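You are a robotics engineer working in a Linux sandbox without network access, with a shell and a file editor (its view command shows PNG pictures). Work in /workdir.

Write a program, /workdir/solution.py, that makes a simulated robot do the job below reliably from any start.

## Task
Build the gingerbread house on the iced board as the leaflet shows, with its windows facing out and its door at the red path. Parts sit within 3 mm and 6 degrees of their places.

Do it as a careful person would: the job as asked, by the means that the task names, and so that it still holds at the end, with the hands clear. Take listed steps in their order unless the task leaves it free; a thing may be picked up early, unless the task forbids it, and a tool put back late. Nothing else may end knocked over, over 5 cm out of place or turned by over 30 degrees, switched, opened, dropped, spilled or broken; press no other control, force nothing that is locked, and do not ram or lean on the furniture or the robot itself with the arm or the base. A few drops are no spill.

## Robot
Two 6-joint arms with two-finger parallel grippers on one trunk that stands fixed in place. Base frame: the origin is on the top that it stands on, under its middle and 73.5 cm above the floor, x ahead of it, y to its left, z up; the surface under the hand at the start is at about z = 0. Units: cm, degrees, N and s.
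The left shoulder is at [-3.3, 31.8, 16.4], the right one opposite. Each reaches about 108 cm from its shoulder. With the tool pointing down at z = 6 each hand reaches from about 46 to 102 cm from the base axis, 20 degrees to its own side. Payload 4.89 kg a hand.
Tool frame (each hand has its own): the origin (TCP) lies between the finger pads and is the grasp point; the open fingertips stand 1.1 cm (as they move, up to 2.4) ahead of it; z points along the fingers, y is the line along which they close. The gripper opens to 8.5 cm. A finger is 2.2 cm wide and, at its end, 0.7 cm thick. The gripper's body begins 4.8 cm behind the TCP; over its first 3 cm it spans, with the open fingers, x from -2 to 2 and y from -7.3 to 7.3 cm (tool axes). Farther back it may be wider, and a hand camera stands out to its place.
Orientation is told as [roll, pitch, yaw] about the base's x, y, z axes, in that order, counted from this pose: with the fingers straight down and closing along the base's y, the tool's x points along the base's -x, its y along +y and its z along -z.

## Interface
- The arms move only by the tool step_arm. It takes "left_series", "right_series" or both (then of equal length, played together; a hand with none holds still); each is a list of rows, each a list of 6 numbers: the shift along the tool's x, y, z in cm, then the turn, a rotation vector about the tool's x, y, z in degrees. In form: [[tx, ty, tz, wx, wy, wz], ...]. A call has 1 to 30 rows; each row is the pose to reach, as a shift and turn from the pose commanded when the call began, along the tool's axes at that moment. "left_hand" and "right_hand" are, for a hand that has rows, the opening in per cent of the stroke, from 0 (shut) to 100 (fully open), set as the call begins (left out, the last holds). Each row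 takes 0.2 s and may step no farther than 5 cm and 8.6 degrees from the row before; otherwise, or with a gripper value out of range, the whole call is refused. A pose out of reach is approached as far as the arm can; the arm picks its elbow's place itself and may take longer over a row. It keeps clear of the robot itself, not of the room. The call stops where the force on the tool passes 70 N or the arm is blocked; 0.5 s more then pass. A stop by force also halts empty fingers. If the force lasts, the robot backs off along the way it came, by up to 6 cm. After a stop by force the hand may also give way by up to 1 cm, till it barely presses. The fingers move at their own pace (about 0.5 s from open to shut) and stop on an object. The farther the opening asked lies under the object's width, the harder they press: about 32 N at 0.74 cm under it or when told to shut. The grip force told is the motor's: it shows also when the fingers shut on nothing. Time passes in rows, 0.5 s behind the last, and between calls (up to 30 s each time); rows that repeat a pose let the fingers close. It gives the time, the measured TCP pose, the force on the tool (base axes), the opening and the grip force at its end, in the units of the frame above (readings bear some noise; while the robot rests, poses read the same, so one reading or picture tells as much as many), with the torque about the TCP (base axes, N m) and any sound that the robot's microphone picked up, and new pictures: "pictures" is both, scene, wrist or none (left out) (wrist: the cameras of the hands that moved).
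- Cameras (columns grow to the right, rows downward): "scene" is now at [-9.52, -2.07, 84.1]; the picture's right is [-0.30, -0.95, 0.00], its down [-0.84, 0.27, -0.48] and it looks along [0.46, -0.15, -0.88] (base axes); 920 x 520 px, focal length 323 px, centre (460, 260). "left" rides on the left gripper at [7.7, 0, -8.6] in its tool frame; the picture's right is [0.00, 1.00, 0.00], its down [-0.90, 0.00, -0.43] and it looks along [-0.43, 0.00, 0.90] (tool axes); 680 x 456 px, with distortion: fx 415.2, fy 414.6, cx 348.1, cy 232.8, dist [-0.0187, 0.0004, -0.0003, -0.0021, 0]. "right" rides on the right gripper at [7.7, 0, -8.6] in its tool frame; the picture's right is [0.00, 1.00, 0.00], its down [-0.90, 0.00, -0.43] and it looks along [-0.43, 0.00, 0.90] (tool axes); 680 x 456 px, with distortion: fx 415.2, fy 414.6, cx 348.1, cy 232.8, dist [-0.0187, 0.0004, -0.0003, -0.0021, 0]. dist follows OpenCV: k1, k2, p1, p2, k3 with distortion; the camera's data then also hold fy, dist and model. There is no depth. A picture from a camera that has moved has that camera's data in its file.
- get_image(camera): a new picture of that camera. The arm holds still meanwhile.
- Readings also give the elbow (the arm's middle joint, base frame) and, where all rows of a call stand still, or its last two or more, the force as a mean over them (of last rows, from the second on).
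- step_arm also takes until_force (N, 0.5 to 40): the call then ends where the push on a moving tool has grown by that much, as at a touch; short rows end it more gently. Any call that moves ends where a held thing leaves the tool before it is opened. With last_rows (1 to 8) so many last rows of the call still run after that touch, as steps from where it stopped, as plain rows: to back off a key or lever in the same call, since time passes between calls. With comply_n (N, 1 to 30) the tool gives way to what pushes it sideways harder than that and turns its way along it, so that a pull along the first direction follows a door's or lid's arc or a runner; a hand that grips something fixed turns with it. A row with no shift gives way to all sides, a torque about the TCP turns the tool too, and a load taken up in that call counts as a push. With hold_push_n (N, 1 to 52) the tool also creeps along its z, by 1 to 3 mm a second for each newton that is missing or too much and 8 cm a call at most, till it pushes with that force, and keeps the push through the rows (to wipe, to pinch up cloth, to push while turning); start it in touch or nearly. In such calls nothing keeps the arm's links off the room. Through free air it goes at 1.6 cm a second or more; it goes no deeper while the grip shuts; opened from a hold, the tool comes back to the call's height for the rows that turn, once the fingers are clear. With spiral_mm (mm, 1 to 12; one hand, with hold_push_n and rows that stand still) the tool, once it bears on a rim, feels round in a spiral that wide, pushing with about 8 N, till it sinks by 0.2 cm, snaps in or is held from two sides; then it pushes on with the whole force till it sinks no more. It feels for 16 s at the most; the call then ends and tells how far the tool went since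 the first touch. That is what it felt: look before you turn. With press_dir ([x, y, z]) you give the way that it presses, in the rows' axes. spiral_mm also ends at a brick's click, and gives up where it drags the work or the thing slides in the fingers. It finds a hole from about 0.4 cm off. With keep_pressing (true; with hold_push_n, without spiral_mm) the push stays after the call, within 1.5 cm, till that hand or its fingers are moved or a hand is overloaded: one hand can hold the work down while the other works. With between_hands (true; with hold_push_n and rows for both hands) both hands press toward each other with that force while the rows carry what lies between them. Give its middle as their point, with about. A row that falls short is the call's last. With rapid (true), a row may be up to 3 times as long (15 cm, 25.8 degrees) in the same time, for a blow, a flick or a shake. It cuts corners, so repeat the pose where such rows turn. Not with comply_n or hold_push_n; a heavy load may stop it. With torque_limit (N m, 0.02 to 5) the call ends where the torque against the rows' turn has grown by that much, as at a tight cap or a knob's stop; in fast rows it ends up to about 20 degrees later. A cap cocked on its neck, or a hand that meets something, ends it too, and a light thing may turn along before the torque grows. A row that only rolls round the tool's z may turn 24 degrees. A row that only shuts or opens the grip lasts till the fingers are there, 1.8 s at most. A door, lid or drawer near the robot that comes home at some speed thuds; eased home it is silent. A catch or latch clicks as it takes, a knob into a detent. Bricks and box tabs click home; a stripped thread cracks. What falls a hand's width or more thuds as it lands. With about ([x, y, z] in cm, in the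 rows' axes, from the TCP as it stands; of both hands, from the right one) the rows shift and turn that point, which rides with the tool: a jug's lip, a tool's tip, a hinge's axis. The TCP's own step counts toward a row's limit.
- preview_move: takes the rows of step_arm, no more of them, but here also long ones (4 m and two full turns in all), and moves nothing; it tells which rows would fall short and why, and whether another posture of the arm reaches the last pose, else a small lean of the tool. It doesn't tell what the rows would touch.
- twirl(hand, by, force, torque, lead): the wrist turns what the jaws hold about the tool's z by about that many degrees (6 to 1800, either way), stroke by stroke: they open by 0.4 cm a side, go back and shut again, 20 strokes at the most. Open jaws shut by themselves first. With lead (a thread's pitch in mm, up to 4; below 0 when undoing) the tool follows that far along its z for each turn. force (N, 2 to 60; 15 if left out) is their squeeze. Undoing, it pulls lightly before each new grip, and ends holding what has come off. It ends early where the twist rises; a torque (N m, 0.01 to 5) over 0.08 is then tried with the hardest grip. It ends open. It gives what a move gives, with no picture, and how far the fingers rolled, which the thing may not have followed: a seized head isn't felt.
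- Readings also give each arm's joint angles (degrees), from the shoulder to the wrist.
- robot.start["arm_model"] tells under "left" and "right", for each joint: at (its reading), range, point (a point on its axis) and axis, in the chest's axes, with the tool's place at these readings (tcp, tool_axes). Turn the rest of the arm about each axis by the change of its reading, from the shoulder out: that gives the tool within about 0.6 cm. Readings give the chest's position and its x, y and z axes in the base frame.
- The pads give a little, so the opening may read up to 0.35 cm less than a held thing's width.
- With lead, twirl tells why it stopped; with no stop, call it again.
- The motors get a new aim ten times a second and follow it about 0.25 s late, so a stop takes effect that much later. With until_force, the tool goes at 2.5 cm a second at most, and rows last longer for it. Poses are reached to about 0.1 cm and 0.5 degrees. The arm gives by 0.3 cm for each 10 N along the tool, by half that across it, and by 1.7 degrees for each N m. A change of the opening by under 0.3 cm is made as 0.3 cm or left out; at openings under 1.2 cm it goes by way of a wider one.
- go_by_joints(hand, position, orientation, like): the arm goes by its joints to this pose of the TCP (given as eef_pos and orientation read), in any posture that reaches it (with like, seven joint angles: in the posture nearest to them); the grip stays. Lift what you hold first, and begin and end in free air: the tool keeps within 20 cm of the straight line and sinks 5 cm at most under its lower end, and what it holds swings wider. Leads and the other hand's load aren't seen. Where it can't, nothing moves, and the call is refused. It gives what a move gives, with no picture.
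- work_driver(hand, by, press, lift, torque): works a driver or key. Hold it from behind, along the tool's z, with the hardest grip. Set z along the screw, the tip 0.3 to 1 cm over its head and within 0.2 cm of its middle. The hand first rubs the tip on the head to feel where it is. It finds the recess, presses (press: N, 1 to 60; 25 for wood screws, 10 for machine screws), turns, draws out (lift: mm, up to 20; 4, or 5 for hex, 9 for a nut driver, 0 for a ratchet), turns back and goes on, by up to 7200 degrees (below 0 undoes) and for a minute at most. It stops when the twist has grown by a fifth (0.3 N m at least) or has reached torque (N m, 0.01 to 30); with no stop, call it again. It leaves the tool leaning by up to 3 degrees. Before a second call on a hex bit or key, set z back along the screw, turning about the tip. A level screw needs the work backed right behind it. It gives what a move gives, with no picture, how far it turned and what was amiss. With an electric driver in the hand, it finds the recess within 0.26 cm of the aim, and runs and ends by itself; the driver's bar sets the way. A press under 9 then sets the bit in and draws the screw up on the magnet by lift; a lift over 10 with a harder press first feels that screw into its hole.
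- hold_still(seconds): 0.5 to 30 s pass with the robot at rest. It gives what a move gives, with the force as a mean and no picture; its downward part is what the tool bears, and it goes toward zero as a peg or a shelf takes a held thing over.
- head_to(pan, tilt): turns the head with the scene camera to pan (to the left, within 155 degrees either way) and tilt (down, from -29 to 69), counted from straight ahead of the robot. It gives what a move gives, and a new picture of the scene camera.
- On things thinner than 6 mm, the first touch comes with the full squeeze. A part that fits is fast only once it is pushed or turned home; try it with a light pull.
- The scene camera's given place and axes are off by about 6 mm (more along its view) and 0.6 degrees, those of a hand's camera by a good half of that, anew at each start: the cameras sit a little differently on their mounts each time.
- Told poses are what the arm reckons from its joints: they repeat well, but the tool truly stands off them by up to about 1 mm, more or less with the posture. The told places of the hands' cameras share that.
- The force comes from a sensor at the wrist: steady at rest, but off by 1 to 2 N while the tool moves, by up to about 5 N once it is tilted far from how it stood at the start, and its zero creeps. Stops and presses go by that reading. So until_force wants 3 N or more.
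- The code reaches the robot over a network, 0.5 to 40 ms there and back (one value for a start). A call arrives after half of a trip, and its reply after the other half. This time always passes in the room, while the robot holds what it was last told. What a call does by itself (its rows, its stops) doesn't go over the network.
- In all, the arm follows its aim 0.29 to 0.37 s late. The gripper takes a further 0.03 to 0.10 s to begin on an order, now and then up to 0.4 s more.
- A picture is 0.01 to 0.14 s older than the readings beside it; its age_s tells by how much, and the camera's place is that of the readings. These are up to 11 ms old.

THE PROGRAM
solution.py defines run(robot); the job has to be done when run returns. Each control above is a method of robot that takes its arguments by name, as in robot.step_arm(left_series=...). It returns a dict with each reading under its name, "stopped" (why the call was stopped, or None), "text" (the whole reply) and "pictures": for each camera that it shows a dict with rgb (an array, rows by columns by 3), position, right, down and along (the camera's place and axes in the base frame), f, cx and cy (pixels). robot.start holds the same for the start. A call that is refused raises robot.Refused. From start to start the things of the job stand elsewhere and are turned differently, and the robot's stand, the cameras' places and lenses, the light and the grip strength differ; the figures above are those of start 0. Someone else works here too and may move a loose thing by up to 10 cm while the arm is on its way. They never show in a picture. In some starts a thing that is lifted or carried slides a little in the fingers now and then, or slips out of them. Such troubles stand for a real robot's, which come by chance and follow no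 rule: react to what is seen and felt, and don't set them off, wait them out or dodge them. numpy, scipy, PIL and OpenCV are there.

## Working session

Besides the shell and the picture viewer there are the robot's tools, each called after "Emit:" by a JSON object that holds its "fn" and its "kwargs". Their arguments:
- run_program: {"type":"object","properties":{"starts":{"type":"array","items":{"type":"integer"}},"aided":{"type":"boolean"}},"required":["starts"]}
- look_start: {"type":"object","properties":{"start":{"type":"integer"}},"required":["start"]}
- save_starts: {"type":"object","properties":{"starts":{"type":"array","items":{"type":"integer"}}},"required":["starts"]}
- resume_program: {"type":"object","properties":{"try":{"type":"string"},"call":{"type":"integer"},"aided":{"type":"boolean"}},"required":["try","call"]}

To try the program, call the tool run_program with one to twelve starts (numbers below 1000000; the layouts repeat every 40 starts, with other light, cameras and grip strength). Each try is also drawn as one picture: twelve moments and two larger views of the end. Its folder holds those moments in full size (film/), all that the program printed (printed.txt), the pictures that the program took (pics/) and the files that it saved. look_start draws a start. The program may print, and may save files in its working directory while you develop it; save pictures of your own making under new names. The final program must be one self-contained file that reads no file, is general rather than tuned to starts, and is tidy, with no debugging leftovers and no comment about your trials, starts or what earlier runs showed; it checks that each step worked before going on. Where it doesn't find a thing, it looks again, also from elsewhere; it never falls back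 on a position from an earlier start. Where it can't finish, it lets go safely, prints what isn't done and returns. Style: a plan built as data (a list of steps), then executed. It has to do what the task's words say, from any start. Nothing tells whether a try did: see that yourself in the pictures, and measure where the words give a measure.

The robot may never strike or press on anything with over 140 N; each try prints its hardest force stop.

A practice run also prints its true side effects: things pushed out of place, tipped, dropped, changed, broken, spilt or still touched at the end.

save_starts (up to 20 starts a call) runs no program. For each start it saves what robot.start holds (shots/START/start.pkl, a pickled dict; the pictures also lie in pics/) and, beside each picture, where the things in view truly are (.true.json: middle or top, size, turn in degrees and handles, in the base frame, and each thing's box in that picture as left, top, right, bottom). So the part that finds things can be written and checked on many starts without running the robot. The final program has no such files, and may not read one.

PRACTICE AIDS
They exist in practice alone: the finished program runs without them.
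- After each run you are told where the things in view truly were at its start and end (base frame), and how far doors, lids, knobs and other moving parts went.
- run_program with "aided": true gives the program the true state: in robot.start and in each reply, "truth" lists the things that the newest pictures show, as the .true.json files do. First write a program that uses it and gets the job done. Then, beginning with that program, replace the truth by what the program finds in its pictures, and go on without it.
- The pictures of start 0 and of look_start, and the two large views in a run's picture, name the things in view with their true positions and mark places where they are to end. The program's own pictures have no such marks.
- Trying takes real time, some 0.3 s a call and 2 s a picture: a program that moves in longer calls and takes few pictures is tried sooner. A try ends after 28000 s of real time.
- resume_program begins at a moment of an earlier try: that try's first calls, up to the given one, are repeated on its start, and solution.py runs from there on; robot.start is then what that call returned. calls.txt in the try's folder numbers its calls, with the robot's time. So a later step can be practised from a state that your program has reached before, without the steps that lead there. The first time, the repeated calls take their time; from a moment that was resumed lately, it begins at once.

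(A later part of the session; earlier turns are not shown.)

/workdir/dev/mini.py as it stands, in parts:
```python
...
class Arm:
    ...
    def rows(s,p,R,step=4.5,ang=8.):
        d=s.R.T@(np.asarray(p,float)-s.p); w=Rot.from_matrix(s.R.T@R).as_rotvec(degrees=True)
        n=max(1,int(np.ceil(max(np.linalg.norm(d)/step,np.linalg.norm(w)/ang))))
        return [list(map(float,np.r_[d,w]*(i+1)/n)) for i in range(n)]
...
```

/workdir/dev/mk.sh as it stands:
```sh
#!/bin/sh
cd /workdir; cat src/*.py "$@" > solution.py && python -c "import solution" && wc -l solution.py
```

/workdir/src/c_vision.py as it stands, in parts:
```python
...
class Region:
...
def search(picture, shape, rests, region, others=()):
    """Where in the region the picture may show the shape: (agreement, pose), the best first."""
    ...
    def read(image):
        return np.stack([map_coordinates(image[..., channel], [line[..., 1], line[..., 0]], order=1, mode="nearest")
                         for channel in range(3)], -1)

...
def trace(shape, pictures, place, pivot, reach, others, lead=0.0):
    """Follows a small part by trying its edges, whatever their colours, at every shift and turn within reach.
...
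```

```bash
cd /workdir && cat > dev/slips.py <<'E'
import glob,re,os,collections
tot=collections.Counter(); sl=collections.Counter(); rows=[]
for f in sorted(glob.glob('/workdir/runs/03[478]_start*/trace.txt')+glob.glob('/workdir/runs/039_start*/trace.txt')+glob.glob('/workdir/runs/0[4-9]?_start*/trace.txt')):
    L=open(f).read().split('\n'); run=f.split('/')[-2]; cur=None
    for l in L:
        m=re.search(r'\] take (left|right) (\w+) grasp([\d.]+)<(.*) t([\d.]+)>',l)
        if m: cur=dict(run=run,kind=m[2],w=m[3],tilt=m[5],f=None,held=False,call=l.split(']')[0].strip())
        m=re.search(r'\. (left|right) w ([\d.]+) f ([\d.]+)',l)
        if m and cur and not cur['held'] and float(m[3])>1: cur['f']=(m[2],m[3]); 
        if cur and cur['f'] and not cur['held'] and ('take  -> True' in l or 'slipped' in l): cur['held']=True; tot[cur['kind']]+=1; rows.append(cur)
        if cur and cur['held'] and ('held thing left' in l or 'slipped out' in l) and 'slip' not in cur: cur['slip']=l.split(']')[0].strip(); sl[cur['kind']]+=1
print({k:(sl[k],tot[k]) for k in tot})
for r in rows:
    if 'slip' in r: print(r['run'][1:3],r['run'][9:],r['kind'],r['w'],r['tilt'],r['f'],r['call'],r['slip'])
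print('roof forces ok',sorted(float(r['f'][1]) for r in rows if r['kind']=='roof' and 'slip' not in r))
E
python dev/slips.py
```

```text
{'wall': (3, 50), 'gable': (2, 47), 'roof': (6, 54), 'wafer': (0, 22), 'chimney': (0, 18), 'tree': (2, 37), 'lollipop': (0, 27)}
34 13 roof 1.64 0.0 ('1.6', '6.5') [113 365s [121 384s
34 3 wall 0.6 0.0 ('0.61', '4.7') [26 108s [35 132s
34 3 roof 1.64 0.0 ('1.6', '7.5') [128 392s [139 423s
37 49 wall 0.6 15.0 ('0.44', '34.5') [25 105s [35 135s
37 55 tree 0.6 0.0 ('0.6', '7.6') [233 680s [274 777s
37 58 roof 1.64 0.0 ('1.6', '7.9') [140 430s [151 459s
37 79 tree 0.6 0.0 ('0.59', '7.8') [234 682s [259 740s
38 33 wall 0.6 0.0 ('0.55', '6.9') [27 115s [36 136s
38 33 gable 0.6 0.0 ('0.55', '5.6') [134 429s [144 453s
38 33 gable 1.2 83.9 ('1.08', '3.9') [158 507s [167 530s
38 39 roof 1.64 15.0 ('1.55', '7.0') [114 342s [124 367s
38 39 roof 1.64 15.0 ('1.55', '9.3') [140 426s [149 448s
38 39 roof 1.64 30.0 ('1.55', '9.2') [163 507s [173 559s
roof forces ok [3.4, 4.0, 4.7, 4.8, 5.1, 5.2, 5.4, 5.4, 5.5, 5.6, 5.6, 5.7, 5.8, 6.2, 6.3, 6.3, 6.4, 6.4, 6.6, 6.7, 7.0, 7.2, 7.3, 7.3, 7.4, 7.4, 7.5, 7.6, 7.7, 7.7, 7.9, 8.0, 8.0, 8.0, 8.1, 8.2, 8.3, 8.6, 8.6, 8.8, 9.0, 9.3, 9.5, 9.6, 10.4, 10.7, 10.8, 11.7]
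```

```bash
cd /workdir && dev/mk.sh dev/tail.py
```

```text
2408 solution.py
```

Emit:
{"fn": "run_program", "kwargs": {"starts": [29,33,12,35,36,37,38,18], "aided": true}}

```text
start 29: the program ran to its end; ended at 1367 s after 490 calls; force stops 0; side effects: none; picture: runs/039_start29/film.png
truly, at the start (base frame, cm): iced stone board middle [40.0, -36.0, 1.1], turned -90.0 degrees; gingerbread wall middle [28.5, -13.5, 3.4], turned -90.0 degrees; gingerbread wall middle [34.5, -13.5, 3.4], turned -90.0 degrees; door gable middle [40.5, -13.5, 5.9], turned -90.0 degrees; window gable middle [46.5, -13.5, 6.6], turned -90.0 degrees; gingerbread roof middle [13.1, -56.3, 1.1], turned 56.0 degrees; gingerbread roof middle [30.4, -62.0, 1.1], turned 160.0 degrees; red chimney middle [19.6, -30.1, 1.5], turned -173.0 degrees; biscuit tree middle [48.5, -60.5, 3.7], turned -90.0 degrees; biscuit tree middle [48.5, -53.7, 3.7], turned -90.0 degrees; orange lollipop middle [44.3, -65.7, 1.2], turned 31.0 degrees; black round brush middle [43.0, 6.0, 6.9], turned -90.0 degrees; pink round brush middle [43.0, 11.0, 6.9], turned -90.0 degrees; paint set leaflet middle [62.9, 30.0, 13.3], turned -90.0 degrees; red paint pot middle [33.0, 11.5, 1.2], turned -90.0 degrees; gingerbread leaflet middle [62.8, -34.8, 13.3], turned -89.0 degrees
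truly, at the end (base frame, cm): iced stone board middle [40.0, -36.0, 1.1], turned -90.0 degrees; gingerbread wall middle [39.9, -32.4, 4.4], turned -180.0 degrees; gingerbread wall middle [39.9, -39.6, 4.4], turned 0.0 degrees; door gable middle [36.0, -36.0, 6.9], turned -90.0 degrees; window gable middle [43.9, -36.0, 7.6], turned 90.0 degrees; gingerbread roof middle [39.9, -40.1, 8.9], turned -90.0 degrees; gingerbread roof middle [40.0, -31.9, 8.9], turned 90.0 degrees; pink ridge wafer middle [40.0, -36.0, 11.7], turned 90.0 degrees; red chimney middle [44.0, -36.0, 13.9], turned 90.0 degrees; biscuit tree middle [43.0, -45.0, 4.7], turned -90.0 degrees; biscuit tree middle [35.6, -27.0, 4.7], turned -90.0 degrees; orange lollipop middle [34.2, -44.5, 4.1], turned -176.0 degrees; paint set leaflet middle [62.9, 30.0, 13.3], turned -90.0 degrees; pink round brush middle [43.0, 11.0, 6.9], turned -90.0 degrees; paint stand middle [38.2, 30.0, 1.5], turned -90.0 degrees; black round brush middle [43.0, 6.0, 6.9], turned -90.0 degrees
right roof: the roof has turned too far in the fingers.
right tree: the tree does not go in.
lollipop: found no way to reach the lollipop.
VERDICT OK
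calls 490 clock 1366.9 cpu 119

start 33: the program ran to its end; ended at 1390 s after 462 calls; force stops 0; side effects: none; picture: runs/039_start33/film.png
truly, at the start (base frame, cm): iced stone board middle [40.7, -19.7, 1.1], turned -91.0 degrees; gingerbread wall middle [28.5, 1.5, 3.4], turned -90.0 degrees; gingerbread wall middle [34.5, 1.5, 3.4], turned -90.0 degrees; door gable middle [40.5, 1.5, 5.9], turned -90.0 degrees; window gable middle [46.5, 1.5, 6.6], turned -90.0 degrees; gingerbread roof middle [36.3, -42.5, 1.1], turned -19.0 degrees; gingerbread roof middle [18.4, -20.6, 1.1], turned -49.0 degrees; pink ridge wafer middle [18.0, -33.3, 0.8], turned -93.0 degrees; red chimney middle [20.0, -0.9, 1.5], turned -85.0 degrees; biscuit tree middle [48.5, -45.5, 3.7], turned -90.0 degrees; biscuit tree middle [48.5, -38.7, 3.7], turned -90.0 degrees; orange lollipop middle [56.7, -49.9, 1.2], turned -142.0 degrees; gingerbread leaflet middle [63.1, -19.7, 13.3], turned -89.0 degrees; black round brush middle [43.0, 21.0, 6.9], turned -90.0 degrees; pink round brush middle [43.0, 26.0, 6.9], turned -90.0 degrees; red paint pot middle [33.0, 26.5, 1.2], turned -90.0 degrees
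truly, at the end (base frame, cm): iced stone board middle [40.7, -19.7, 1.1], turned -91.0 degrees; gingerbread wall middle [40.8, -16.1, 4.4], turned 179.0 degrees; gingerbread wall middle [40.6, -23.3, 4.4], turned -1.0 degrees; door gable middle [36.7, -19.6, 6.9], turned -91.0 degrees; window gable middle [44.7, -19.8, 7.6], turned 89.0 degrees; gingerbread roof middle [40.9, -15.5, 8.9], turned 89.0 degrees; gingerbread roof middle [40.6, -23.8, 8.9], turned -91.0 degrees; pink ridge wafer middle [40.7, -19.7, 11.7], turned -91.0 degrees; red chimney middle [44.6, -19.8, 13.9], turned 89.0 degrees; biscuit tree middle [43.6, -28.7, 4.7], turned -91.0 degrees; biscuit tree middle [36.4, -10.6, 4.7], turned -91.0 degrees; orange lollipop middle [34.8, -28.0, 4.1], turned -148.0 degrees; pink round brush middle [43.0, 26.0, 6.9], turned -90.0 degrees; black round brush middle [43.0, 21.0, 6.9], turned -90.0 degrees; paint set leaflet middle [62.9, 45.0, 13.3], turned -90.0 degrees; red paint pot middle [33.0, 26.5, 1.2], turned -90.0 degrees
left roof: the left arm was stopped on its way.
lollipop: the lollipop does not go in.
lollipop: found no way to reach the lollipop.
VERDICT OK
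calls 462 clock 1389.6 cpu 143

start 12: the program ran to its end; ended at 877 s after 308 calls; force stops 0; side effects: none; picture: runs/039_start12/film.png
truly, at the start (base frame, cm): iced stone board middle [40.6, -16.2, 1.1], turned -86.0 degrees; gingerbread wall middle [28.5, 6.5, 3.4], turned -90.0 degrees; gingerbread wall middle [34.5, 6.5, 3.4], turned -90.0 degrees; door gable middle [40.5, 6.5, 5.9], turned -90.0 degrees; window gable middle [46.5, 6.5, 6.6], turned -90.0 degrees; gingerbread roof middle [17.8, -19.2, 1.1], turned -173.0 degrees; gingerbread roof middle [36.3, -39.6, 1.1], turned -177.0 degrees; pink ridge wafer middle [10.1, 1.3, 0.8], turned -172.0 degrees; red chimney middle [24.9, -29.3, 1.5], turned -104.0 degrees; biscuit tree middle [48.5, -40.5, 3.7], turned -90.0 degrees; biscuit tree middle [48.5, -33.7, 3.7], turned -90.0 degrees; orange lollipop middle [43.6, -38.1, 1.1], turned 128.0 degrees; gingerbread leaflet middle [62.9, -16.0, 13.3], turned -90.0 degrees; black round brush middle [43.0, 26.0, 6.9], turned -90.0 degrees; pink round brush middle [43.0, 31.0, 6.9], turned -90.0 degrees; red paint pot middle [33.0, 31.5, 1.2], turned -90.0 degrees
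truly, at the end (base frame, cm): iced stone board middle [40.6, -16.2, 1.1], turned -86.0 degrees; gingerbread wall middle [40.4, -12.6, 4.4], turned -175.0 degrees; gingerbread wall middle [40.9, -19.8, 4.4], turned 5.0 degrees; door gable middle [36.6, -16.5, 6.9], turned -86.0 degrees; window gable middle [44.6, -15.8, 7.6], turned 95.0 degrees; gingerbread roof middle [40.9, -20.3, 8.9], turned -85.0 degrees; gingerbread roof middle [40.4, -12.0, 8.9], turned 95.0 degrees; pink ridge wafer middle [40.6, -16.1, 11.7], turned -85.0 degrees; red chimney middle [44.6, -15.8, 13.9], turned 94.0 degrees; biscuit tree middle [44.3, -24.9, 4.7], turned -85.0 degrees; biscuit tree middle [35.4, -7.5, 4.7], turned -86.0 degrees; orange lollipop middle [35.6, -25.0, 4.1], turned 91.0 degrees; pink round brush middle [43.0, 31.0, 6.9], turned -90.0 degrees; black round brush middle [43.0, 26.0, 6.9], turned -90.0 degrees; red paint pot middle [33.0, 31.5, 1.2], turned -90.0 degrees
VERDICT OK
calls 308 clock 876.8 cpu 70

start 35: the program ran to its end; ended at 1480 s after 426 calls; force stops 0; side effects: none; picture: runs/039_start35/film.png
truly, at the start (base frame, cm): iced stone board middle [38.2, -9.7, 1.1], turned -91.0 degrees; gingerbread wall middle [28.5, 11.5, 3.4], turned -90.0 degrees; gingerbread wall middle [34.5, 11.5, 3.4], turned -90.0 degrees; door gable middle [40.5, 11.5, 5.9], turned -90.0 degrees; window gable middle [46.5, 11.5, 6.6], turned -90.0 degrees; gingerbread roof middle [28.2, -35.9, 1.1], turned 2.0 degrees; gingerbread roof middle [39.8, -29.3, 1.1], turned 79.0 degrees; pink ridge wafer middle [16.1, -14.9, 0.8], turned 155.0 degrees; red chimney middle [36.8, -37.9, 1.5], turned -3.0 degrees; biscuit tree middle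 [48.5, -35.5, 3.7], turned -90.0 degrees; biscuit tree middle [48.5, -28.7, 3.7], turned -90.0 degrees; gingerbread leaflet middle [61.5, -11.3, 13.3], turned -91.0 degrees; black round brush middle [43.0, 31.0, 6.9], turned -90.0 degrees; pink round brush middle [43.0, 36.0, 6.9], turned -90.0 degrees
truly, at the end (base frame, cm): iced stone board middle [38.2, -9.7, 1.1], turned -91.0 degrees; gingerbread wall middle [38.3, -6.1, 4.4], turned 179.0 degrees; gingerbread wall middle [38.1, -13.2, 4.4], turned -1.0 degrees; door gable middle [34.2, -9.6, 6.9], turned -91.0 degrees; window gable middle [42.2, -9.7, 7.6], turned 89.0 degrees; gingerbread roof middle [38.1, -13.8, 8.9], turned -90.0 degrees; gingerbread roof middle [38.2, -5.5, 8.9], turned 90.0 degrees; pink ridge wafer middle [38.1, -9.6, 11.7], turned 90.0 degrees; red chimney middle [42.2, -9.7, 13.9], turned -91.0 degrees; biscuit tree middle [41.0, -18.8, 4.7], turned -91.0 degrees; biscuit tree middle [33.9, -0.6, 4.7], turned -92.0 degrees; orange lollipop middle [32.0, -17.7, 4.1], turned -144.0 degrees; black round brush middle [43.0, 31.0, 6.9], turned -90.0 degrees; pink round brush middle [43.0, 36.0, 6.9], turned -90.0 degrees; red paint pot middle [33.0, 36.5, 1.2], turned -90.0 degrees
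left roof: the right arm was stopped on its way.
lollipop: found no way to reach the lollipop.
lollipop: found no way to reach the lollipop.
lollipop: found no way to reach the lollipop.
lollipop: found no way to reach the lollipop.
lollipop: found no way to reach the lollipop.
lollipop: found no way to reach the lollipop.
lollipop: found no way to reach the lollipop.
lollipop: found no way to reach the lollipop.
lollipop: found no way to reach the lollipop.
lollipop: found no way to reach the lollipop.
lollipop: found no way to reach the lollipop.
Not done: lollipop.
VERDICT ['lollipop off 0.44 tilt 9 yaw 0']
calls 426 clock 1480.3 cpu 216

start 36: the program ran to its end; ended at 973 s after 315 calls; force stops 0; side effects: none; picture: runs/039_start36/film.png
truly, at the start (base frame, cm): iced stone board middle [35.4, -10.9, 1.1], turned -89.0 degrees; gingerbread wall middle [23.5, 11.5, 3.4], turned -90.0 degrees; gingerbread wall middle [29.5, 11.5, 3.4], turned -90.0 degrees; door gable middle [35.5, 11.5, 5.9], turned -90.0 degrees; window gable middle [41.5, 11.5, 6.6], turned -90.0 degrees; gingerbread roof middle [15.7, -25.7, 1.1], turned -17.0 degrees; gingerbread roof middle [33.0, -33.2, 1.1], turned 159.0 degrees; pink ridge wafer middle [14.8, -10.9, 0.8], turned -111.0 degrees; red chimney middle [11.9, -3.0, 1.5], turned -11.0 degrees; biscuit tree middle [43.5, -35.5, 3.7], turned -90.0 degrees; biscuit tree middle [43.5, -28.7, 3.7], turned -90.0 degrees; orange lollipop middle [36.1, -43.8, 1.2], turned 110.0 degrees; gingerbread leaflet middle [57.8, -10.3, 13.3], turned -88.0 degrees; black round brush middle [38.0, 31.0, 6.9], turned -90.0 degrees
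truly, at the end (base frame, cm): iced stone board middle [35.4, -10.9, 1.1], turned -89.0 degrees; gingerbread wall middle [35.3, -7.3, 4.4], turned -179.0 degrees; gingerbread wall middle [35.4, -14.5, 4.4], turned 1.0 degrees; door gable middle [31.4, -11.0, 6.9], turned -90.0 degrees; window gable middle [39.4, -10.9, 7.6], turned 90.0 degrees; gingerbread roof middle [35.4, -15.1, 8.9], turned -89.0 degrees; gingerbread roof middle [35.3, -6.8, 8.9], turned 91.0 degrees; pink ridge wafer middle [35.3, -11.0, 11.7], turned -89.0 degrees; red chimney middle [39.3, -10.9, 13.9], turned -179.0 degrees; biscuit tree middle [38.5, -19.8, 4.7], turned -89.0 degrees; biscuit tree middle [30.8, -2.0, 4.7], turned -89.0 degrees; orange lollipop middle [29.7, -19.5, 4.1], turned -142.0 degrees; black round brush middle [38.0, 31.0, 6.9], turned -90.0 degrees; pink round brush middle [38.0, 36.0, 6.9], turned -90.0 degrees
VERDICT OK
calls 315 clock 972.5 cpu 107

start 37: the program ran to its end; ended at 1963 s after 709 calls; force stops 0; side effects: none; picture: runs/039_start37/film.png
truly, at the start (base frame, cm): iced stone board middle [34.6, -11.4, 1.1], turned -94.0 degrees; gingerbread wall middle [23.5, 11.5, 3.4], turned -90.0 degrees; gingerbread wall middle [29.5, 11.5, 3.4], turned -90.0 degrees; door gable middle [35.5, 11.5, 5.9], turned -90.0 degrees; window gable middle [41.5, 11.5, 6.6], turned -90.0 degrees; gingerbread roof middle [12.2, -24.7, 1.1], turned 140.0 degrees; gingerbread roof middle [30.7, -33.8, 1.1], turned 169.0 degrees; pink ridge wafer middle [15.0, 0.5, 0.8], turned -114.0 degrees; biscuit tree middle [43.5, -35.5, 3.7], turned -90.0 degrees; biscuit tree middle [43.5, -28.7, 3.7], turned -90.0 degrees; orange lollipop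 middle [52.5, -38.2, 1.2], turned 52.0 degrees; gingerbread leaflet middle [57.4, -8.9, 13.3], turned -92.0 degrees
truly, at the end (base frame, cm): iced stone board middle [34.6, -11.4, 1.1], turned -94.0 degrees; gingerbread wall middle [23.5, 11.4, 3.4], turned -90.0 degrees; gingerbread wall middle [29.5, 11.5, 3.4], turned 90.0 degrees; door gable middle [35.5, 11.5, 5.9], turned -90.0 degrees; window gable middle [40.5, -12.2, 2.4], turned 111.0 degrees; gingerbread roof middle [12.2, -24.7, 1.1], turned 140.0 degrees; gingerbread roof middle [30.7, -33.8, 1.1], turned 169.0 degrees; pink ridge wafer middle [15.0, 0.5, 0.8], turned -114.0 degrees; red chimney middle [26.7, -43.0, 1.5], turned -115.0 degrees; biscuit tree middle [43.5, -35.5, 3.7], turned -90.0 degrees; biscuit tree middle [43.5, -28.7, 3.7], turned -90.0 degrees; orange lollipop middle [52.5, -38.2, 1.2], turned 52.0 degrees; black round brush middle [38.0, 31.0, 6.9], turned -90.0 degrees; pink round brush middle [38.0, 36.0, 6.9], turned -90.0 degrees
left wall: the wall does not go in.
left wall: the wall has turned too far in the fingers.
left wall: the wall does not go in.
left wall: the wall does not go in.
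left wall: the wall slipped out of the fingers.
left wall: the wall does not go in.
left wall: the wall has turned too far in the fingers.
left wall: the wall has turned too far in the fingers.
left wall: the wall has turned too far in the fingers.
left wall: the wall slipped out of the fingers.
left wall: the wall has turned too far in the fingers.
Not done: left wall, right wall, window gable, door gable, left roof, right roof, ridge wafer, chimney, left tree, right tree, lollipop.
VERDICT ['left wall off 20.05 tilt 0 yaw 86', 'right wall off 26.96 tilt 0 yaw 94', 'window gable off 5.52 tilt 90 yaw 25', 'door gable off 23.19 tilt 0 yaw 4', 'left roof off 27.91 tilt 40 yaw 83', 'right roof off 20.28 tilt 40 yaw 97', 'ridge wafer off 25.39 tilt 0 yaw 20', 'chimney off 35.76 tilt 0 yaw 21', 'left tree off 29.52 tilt 0 yaw 4', 'right tree off 10.44 tilt 0 yaw 4', 'lollipop off 30.73 tilt 95 yaw 0']
calls 709 clock 1963.3 cpu 132

start 38: the program ran to its end; ended at 513 s after 152 calls; force stops 0; side effects: house roof1 broken; house roof1 is still touched; picture: runs/039_start38/film.png
truly, at the start (base frame, cm): iced stone board middle [36.1, -10.2, 1.1], turned -90.0 degrees; gingerbread wall middle [23.5, 11.5, 3.4], turned -90.0 degrees; gingerbread wall middle [29.5, 11.5, 3.4], turned -90.0 degrees; door gable middle [35.5, 11.5, 5.9], turned -90.0 degrees; window gable middle [41.5, 11.5, 6.6], turned -90.0 degrees; gingerbread roof middle [23.4, -34.6, 1.1], turned 180.0 degrees; gingerbread roof middle [34.4, -40.6, 1.1], turned 155.0 degrees; pink ridge wafer middle [15.8, -10.6, 0.8], turned -164.0 degrees; red chimney middle [12.1, -27.6, 1.5], turned -93.0 degrees; biscuit tree middle [43.5, -35.5, 3.7], turned -90.0 degrees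; biscuit tree middle [43.5, -28.7, 3.7], turned -90.0 degrees; orange lollipop middle [34.0, -27.6, 1.2], turned 17.0 degrees; gingerbread leaflet middle [56.4, -5.2, 13.3], turned -90.0 degrees; black round brush middle [38.0, 31.0, 6.9], turned -90.0 degrees
truly, at the end (base frame, cm): iced stone board middle [36.1, -10.2, 1.1], turned -90.0 degrees; gingerbread wall middle [36.0, -6.6, 4.4], turned -180.0 degrees; door gable middle [32.0, -10.1, 6.9], turned -90.0 degrees; window gable middle [40.0, -10.1, 7.6], turned 90.0 degrees; gingerbread roof middle [23.1, -34.6, 1.1], turned -178.0 degrees; gingerbread roof middle [22.0, -12.1, 8.1], turned 161.0 degrees; pink ridge wafer middle [15.8, -10.6, 0.8], turned -164.0 degrees; red chimney middle [12.1, -27.6, 1.5], turned -93.0 degrees; orange lollipop middle [27.1, -27.4, 0.8], turned -178.0 degrees; gingerbread leaflet middle [56.4, -5.2, 13.3], turned -90.0 degrees
left roof: the right arm was stopped on its way.
left roof: found no free way for the right arm.
left roof: found no place to put the roof down.
left roof: found no place to put the roof down.
left roof: found no place to put the roof down.
left roof: found no place to put the roof down.
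left roof: found no place to put the roof down.
left roof: found no place to put the roof down.
left roof: found no place to put the roof down.
left roof: found no place to put the roof down.
left roof: found no place to put the roof down.
left roof: found no place to put the roof down.
Not done: left roof, right roof, ridge wafer, chimney, left tree, right tree, lollipop.
While withdrawing: found no place to put the roof down.
While withdrawing: found no free way for the right arm.
VERDICT ['left roof off 15.31 tilt 5 yaw 71', 'right roof off 14.32 tilt 5 yaw 109', 'ridge wafer off 23.04 tilt 0 yaw 74', 'chimney off 35.25 tilt 0 yaw 3', 'left tree off 29.98 tilt 0 yaw 0', 'right tree off 10.51 tilt 0 yaw 0', 'lollipop off 9.81 tilt 78 yaw 0']
calls 152 clock 512.5 cpu 484

start 18: the program ran to its end; ended at 1286 s after 424 calls; force stops 0; side effects: none; picture: runs/039_start18/film.png
truly, at the start (base frame, cm): iced stone board middle [35.2, -10.5, 1.1], turned -91.0 degrees; gingerbread wall middle [23.5, 11.5, 3.4], turned -90.0 degrees; gingerbread wall middle [29.5, 11.5, 3.4], turned -90.0 degrees; door gable middle [35.5, 11.5, 5.9], turned -90.0 degrees; window gable middle [41.5, 11.5, 6.6], turned -90.0 degrees; gingerbread roof middle [9.7, -20.2, 1.1], turned -45.0 degrees; gingerbread roof middle [23.8, -35.8, 1.1], turned -9.0 degrees; pink ridge wafer middle [13.9, -4.0, 0.8], turned -83.0 degrees; red chimney middle [18.1, 2.3, 1.5], turned -113.0 degrees; biscuit tree middle [43.5, -35.5, 3.7], turned -90.0 degrees; biscuit tree middle [43.5, -28.7, 3.7], turned -90.0 degrees; orange lollipop middle [39.1, -41.5, 1.2], turned 169.0 degrees; gingerbread leaflet middle [57.9, -11.0, 13.3], turned -90.0 degrees
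truly, at the end (base frame, cm): iced stone board middle [35.2, -10.5, 1.1], turned -91.0 degrees; gingerbread wall middle [35.3, -6.9, 4.4], turned 179.0 degrees; gingerbread wall middle [35.3, -14.1, 4.4], turned -1.0 degrees; door gable middle [31.3, -10.5, 6.9], turned -91.0 degrees; window gable middle [39.3, -10.5, 7.6], turned 90.0 degrees; gingerbread roof middle [35.2, -6.3, 8.9], turned 90.0 degrees; gingerbread roof middle [35.2, -14.6, 8.9], turned -90.0 degrees; pink ridge wafer middle [35.3, -10.5, 11.7], turned -90.0 degrees; red chimney middle [39.3, -10.5, 13.9], turned 179.0 degrees; biscuit tree middle [38.2, -19.5, 4.7], turned -91.0 degrees; biscuit tree middle [30.9, -1.4, 4.7], turned -91.0 degrees; orange lollipop middle [29.4, -18.9, 4.1], turned -143.0 degrees; black round brush middle [38.0, 31.0, 6.9], turned -90.0 degrees; pink round brush middle [38.0, 36.0, 6.9], turned -90.0 degrees
VERDICT OK
calls 424 clock 1285.5 cpu 132
```

```bash
cd /workdir; ls; ls runs | tail -12; wc -l src/*.py; cat dev/tr.sh; cat dev/mk.sh
```

```text
dev
pics
runs
shots
solution.py
src
start0
038_start30
038_start33
038_start34
038_start39
039_start12
039_start18
039_start29
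039_start33
039_start35
039_start36
039_start37
039_start38
   139 src/a_geometry.py
   188 src/b_kit.py
   511 src/c_vision.py
   287 src/d_motion.py
   168 src/e_plan.py
   212 src/f_site.py
   284 src/g_scout.py
   509 src/h_builder.py
  2298 total
#!/bin/sh
# trace without the routine lines
grep -v -E "sight  -> True|\] gauge|\] hover|clear_hands|\] take  -> True|measure \( *\) (plate rack|rack|board)|\] sight  [a-z]|identify .*None|\] let_go|f 0\.[012] F|set_in  ->|\] set_in|\] deliver|\] take (left|right)|post_watcher (left|right)|post_watcher  -> (left|right)" runs/$1/trace.txt | sed -e 's/^ *//' -e 's/fit_views whole -> //' -e 's/gingerbread //g' -e 's/measure ( *) //' -e 's/TRUE held off (tool)/TRUE/' -e 's/stopped in row.*force on.*/touch/' -e 's/iced stone //' -e 's/  */ /g' | cut -c1-${2:-150}
#!/bin/sh
cd /workdir; cat src/*.py "$@" > solution.py && python -c "import solution" && wc -l solution.py
```

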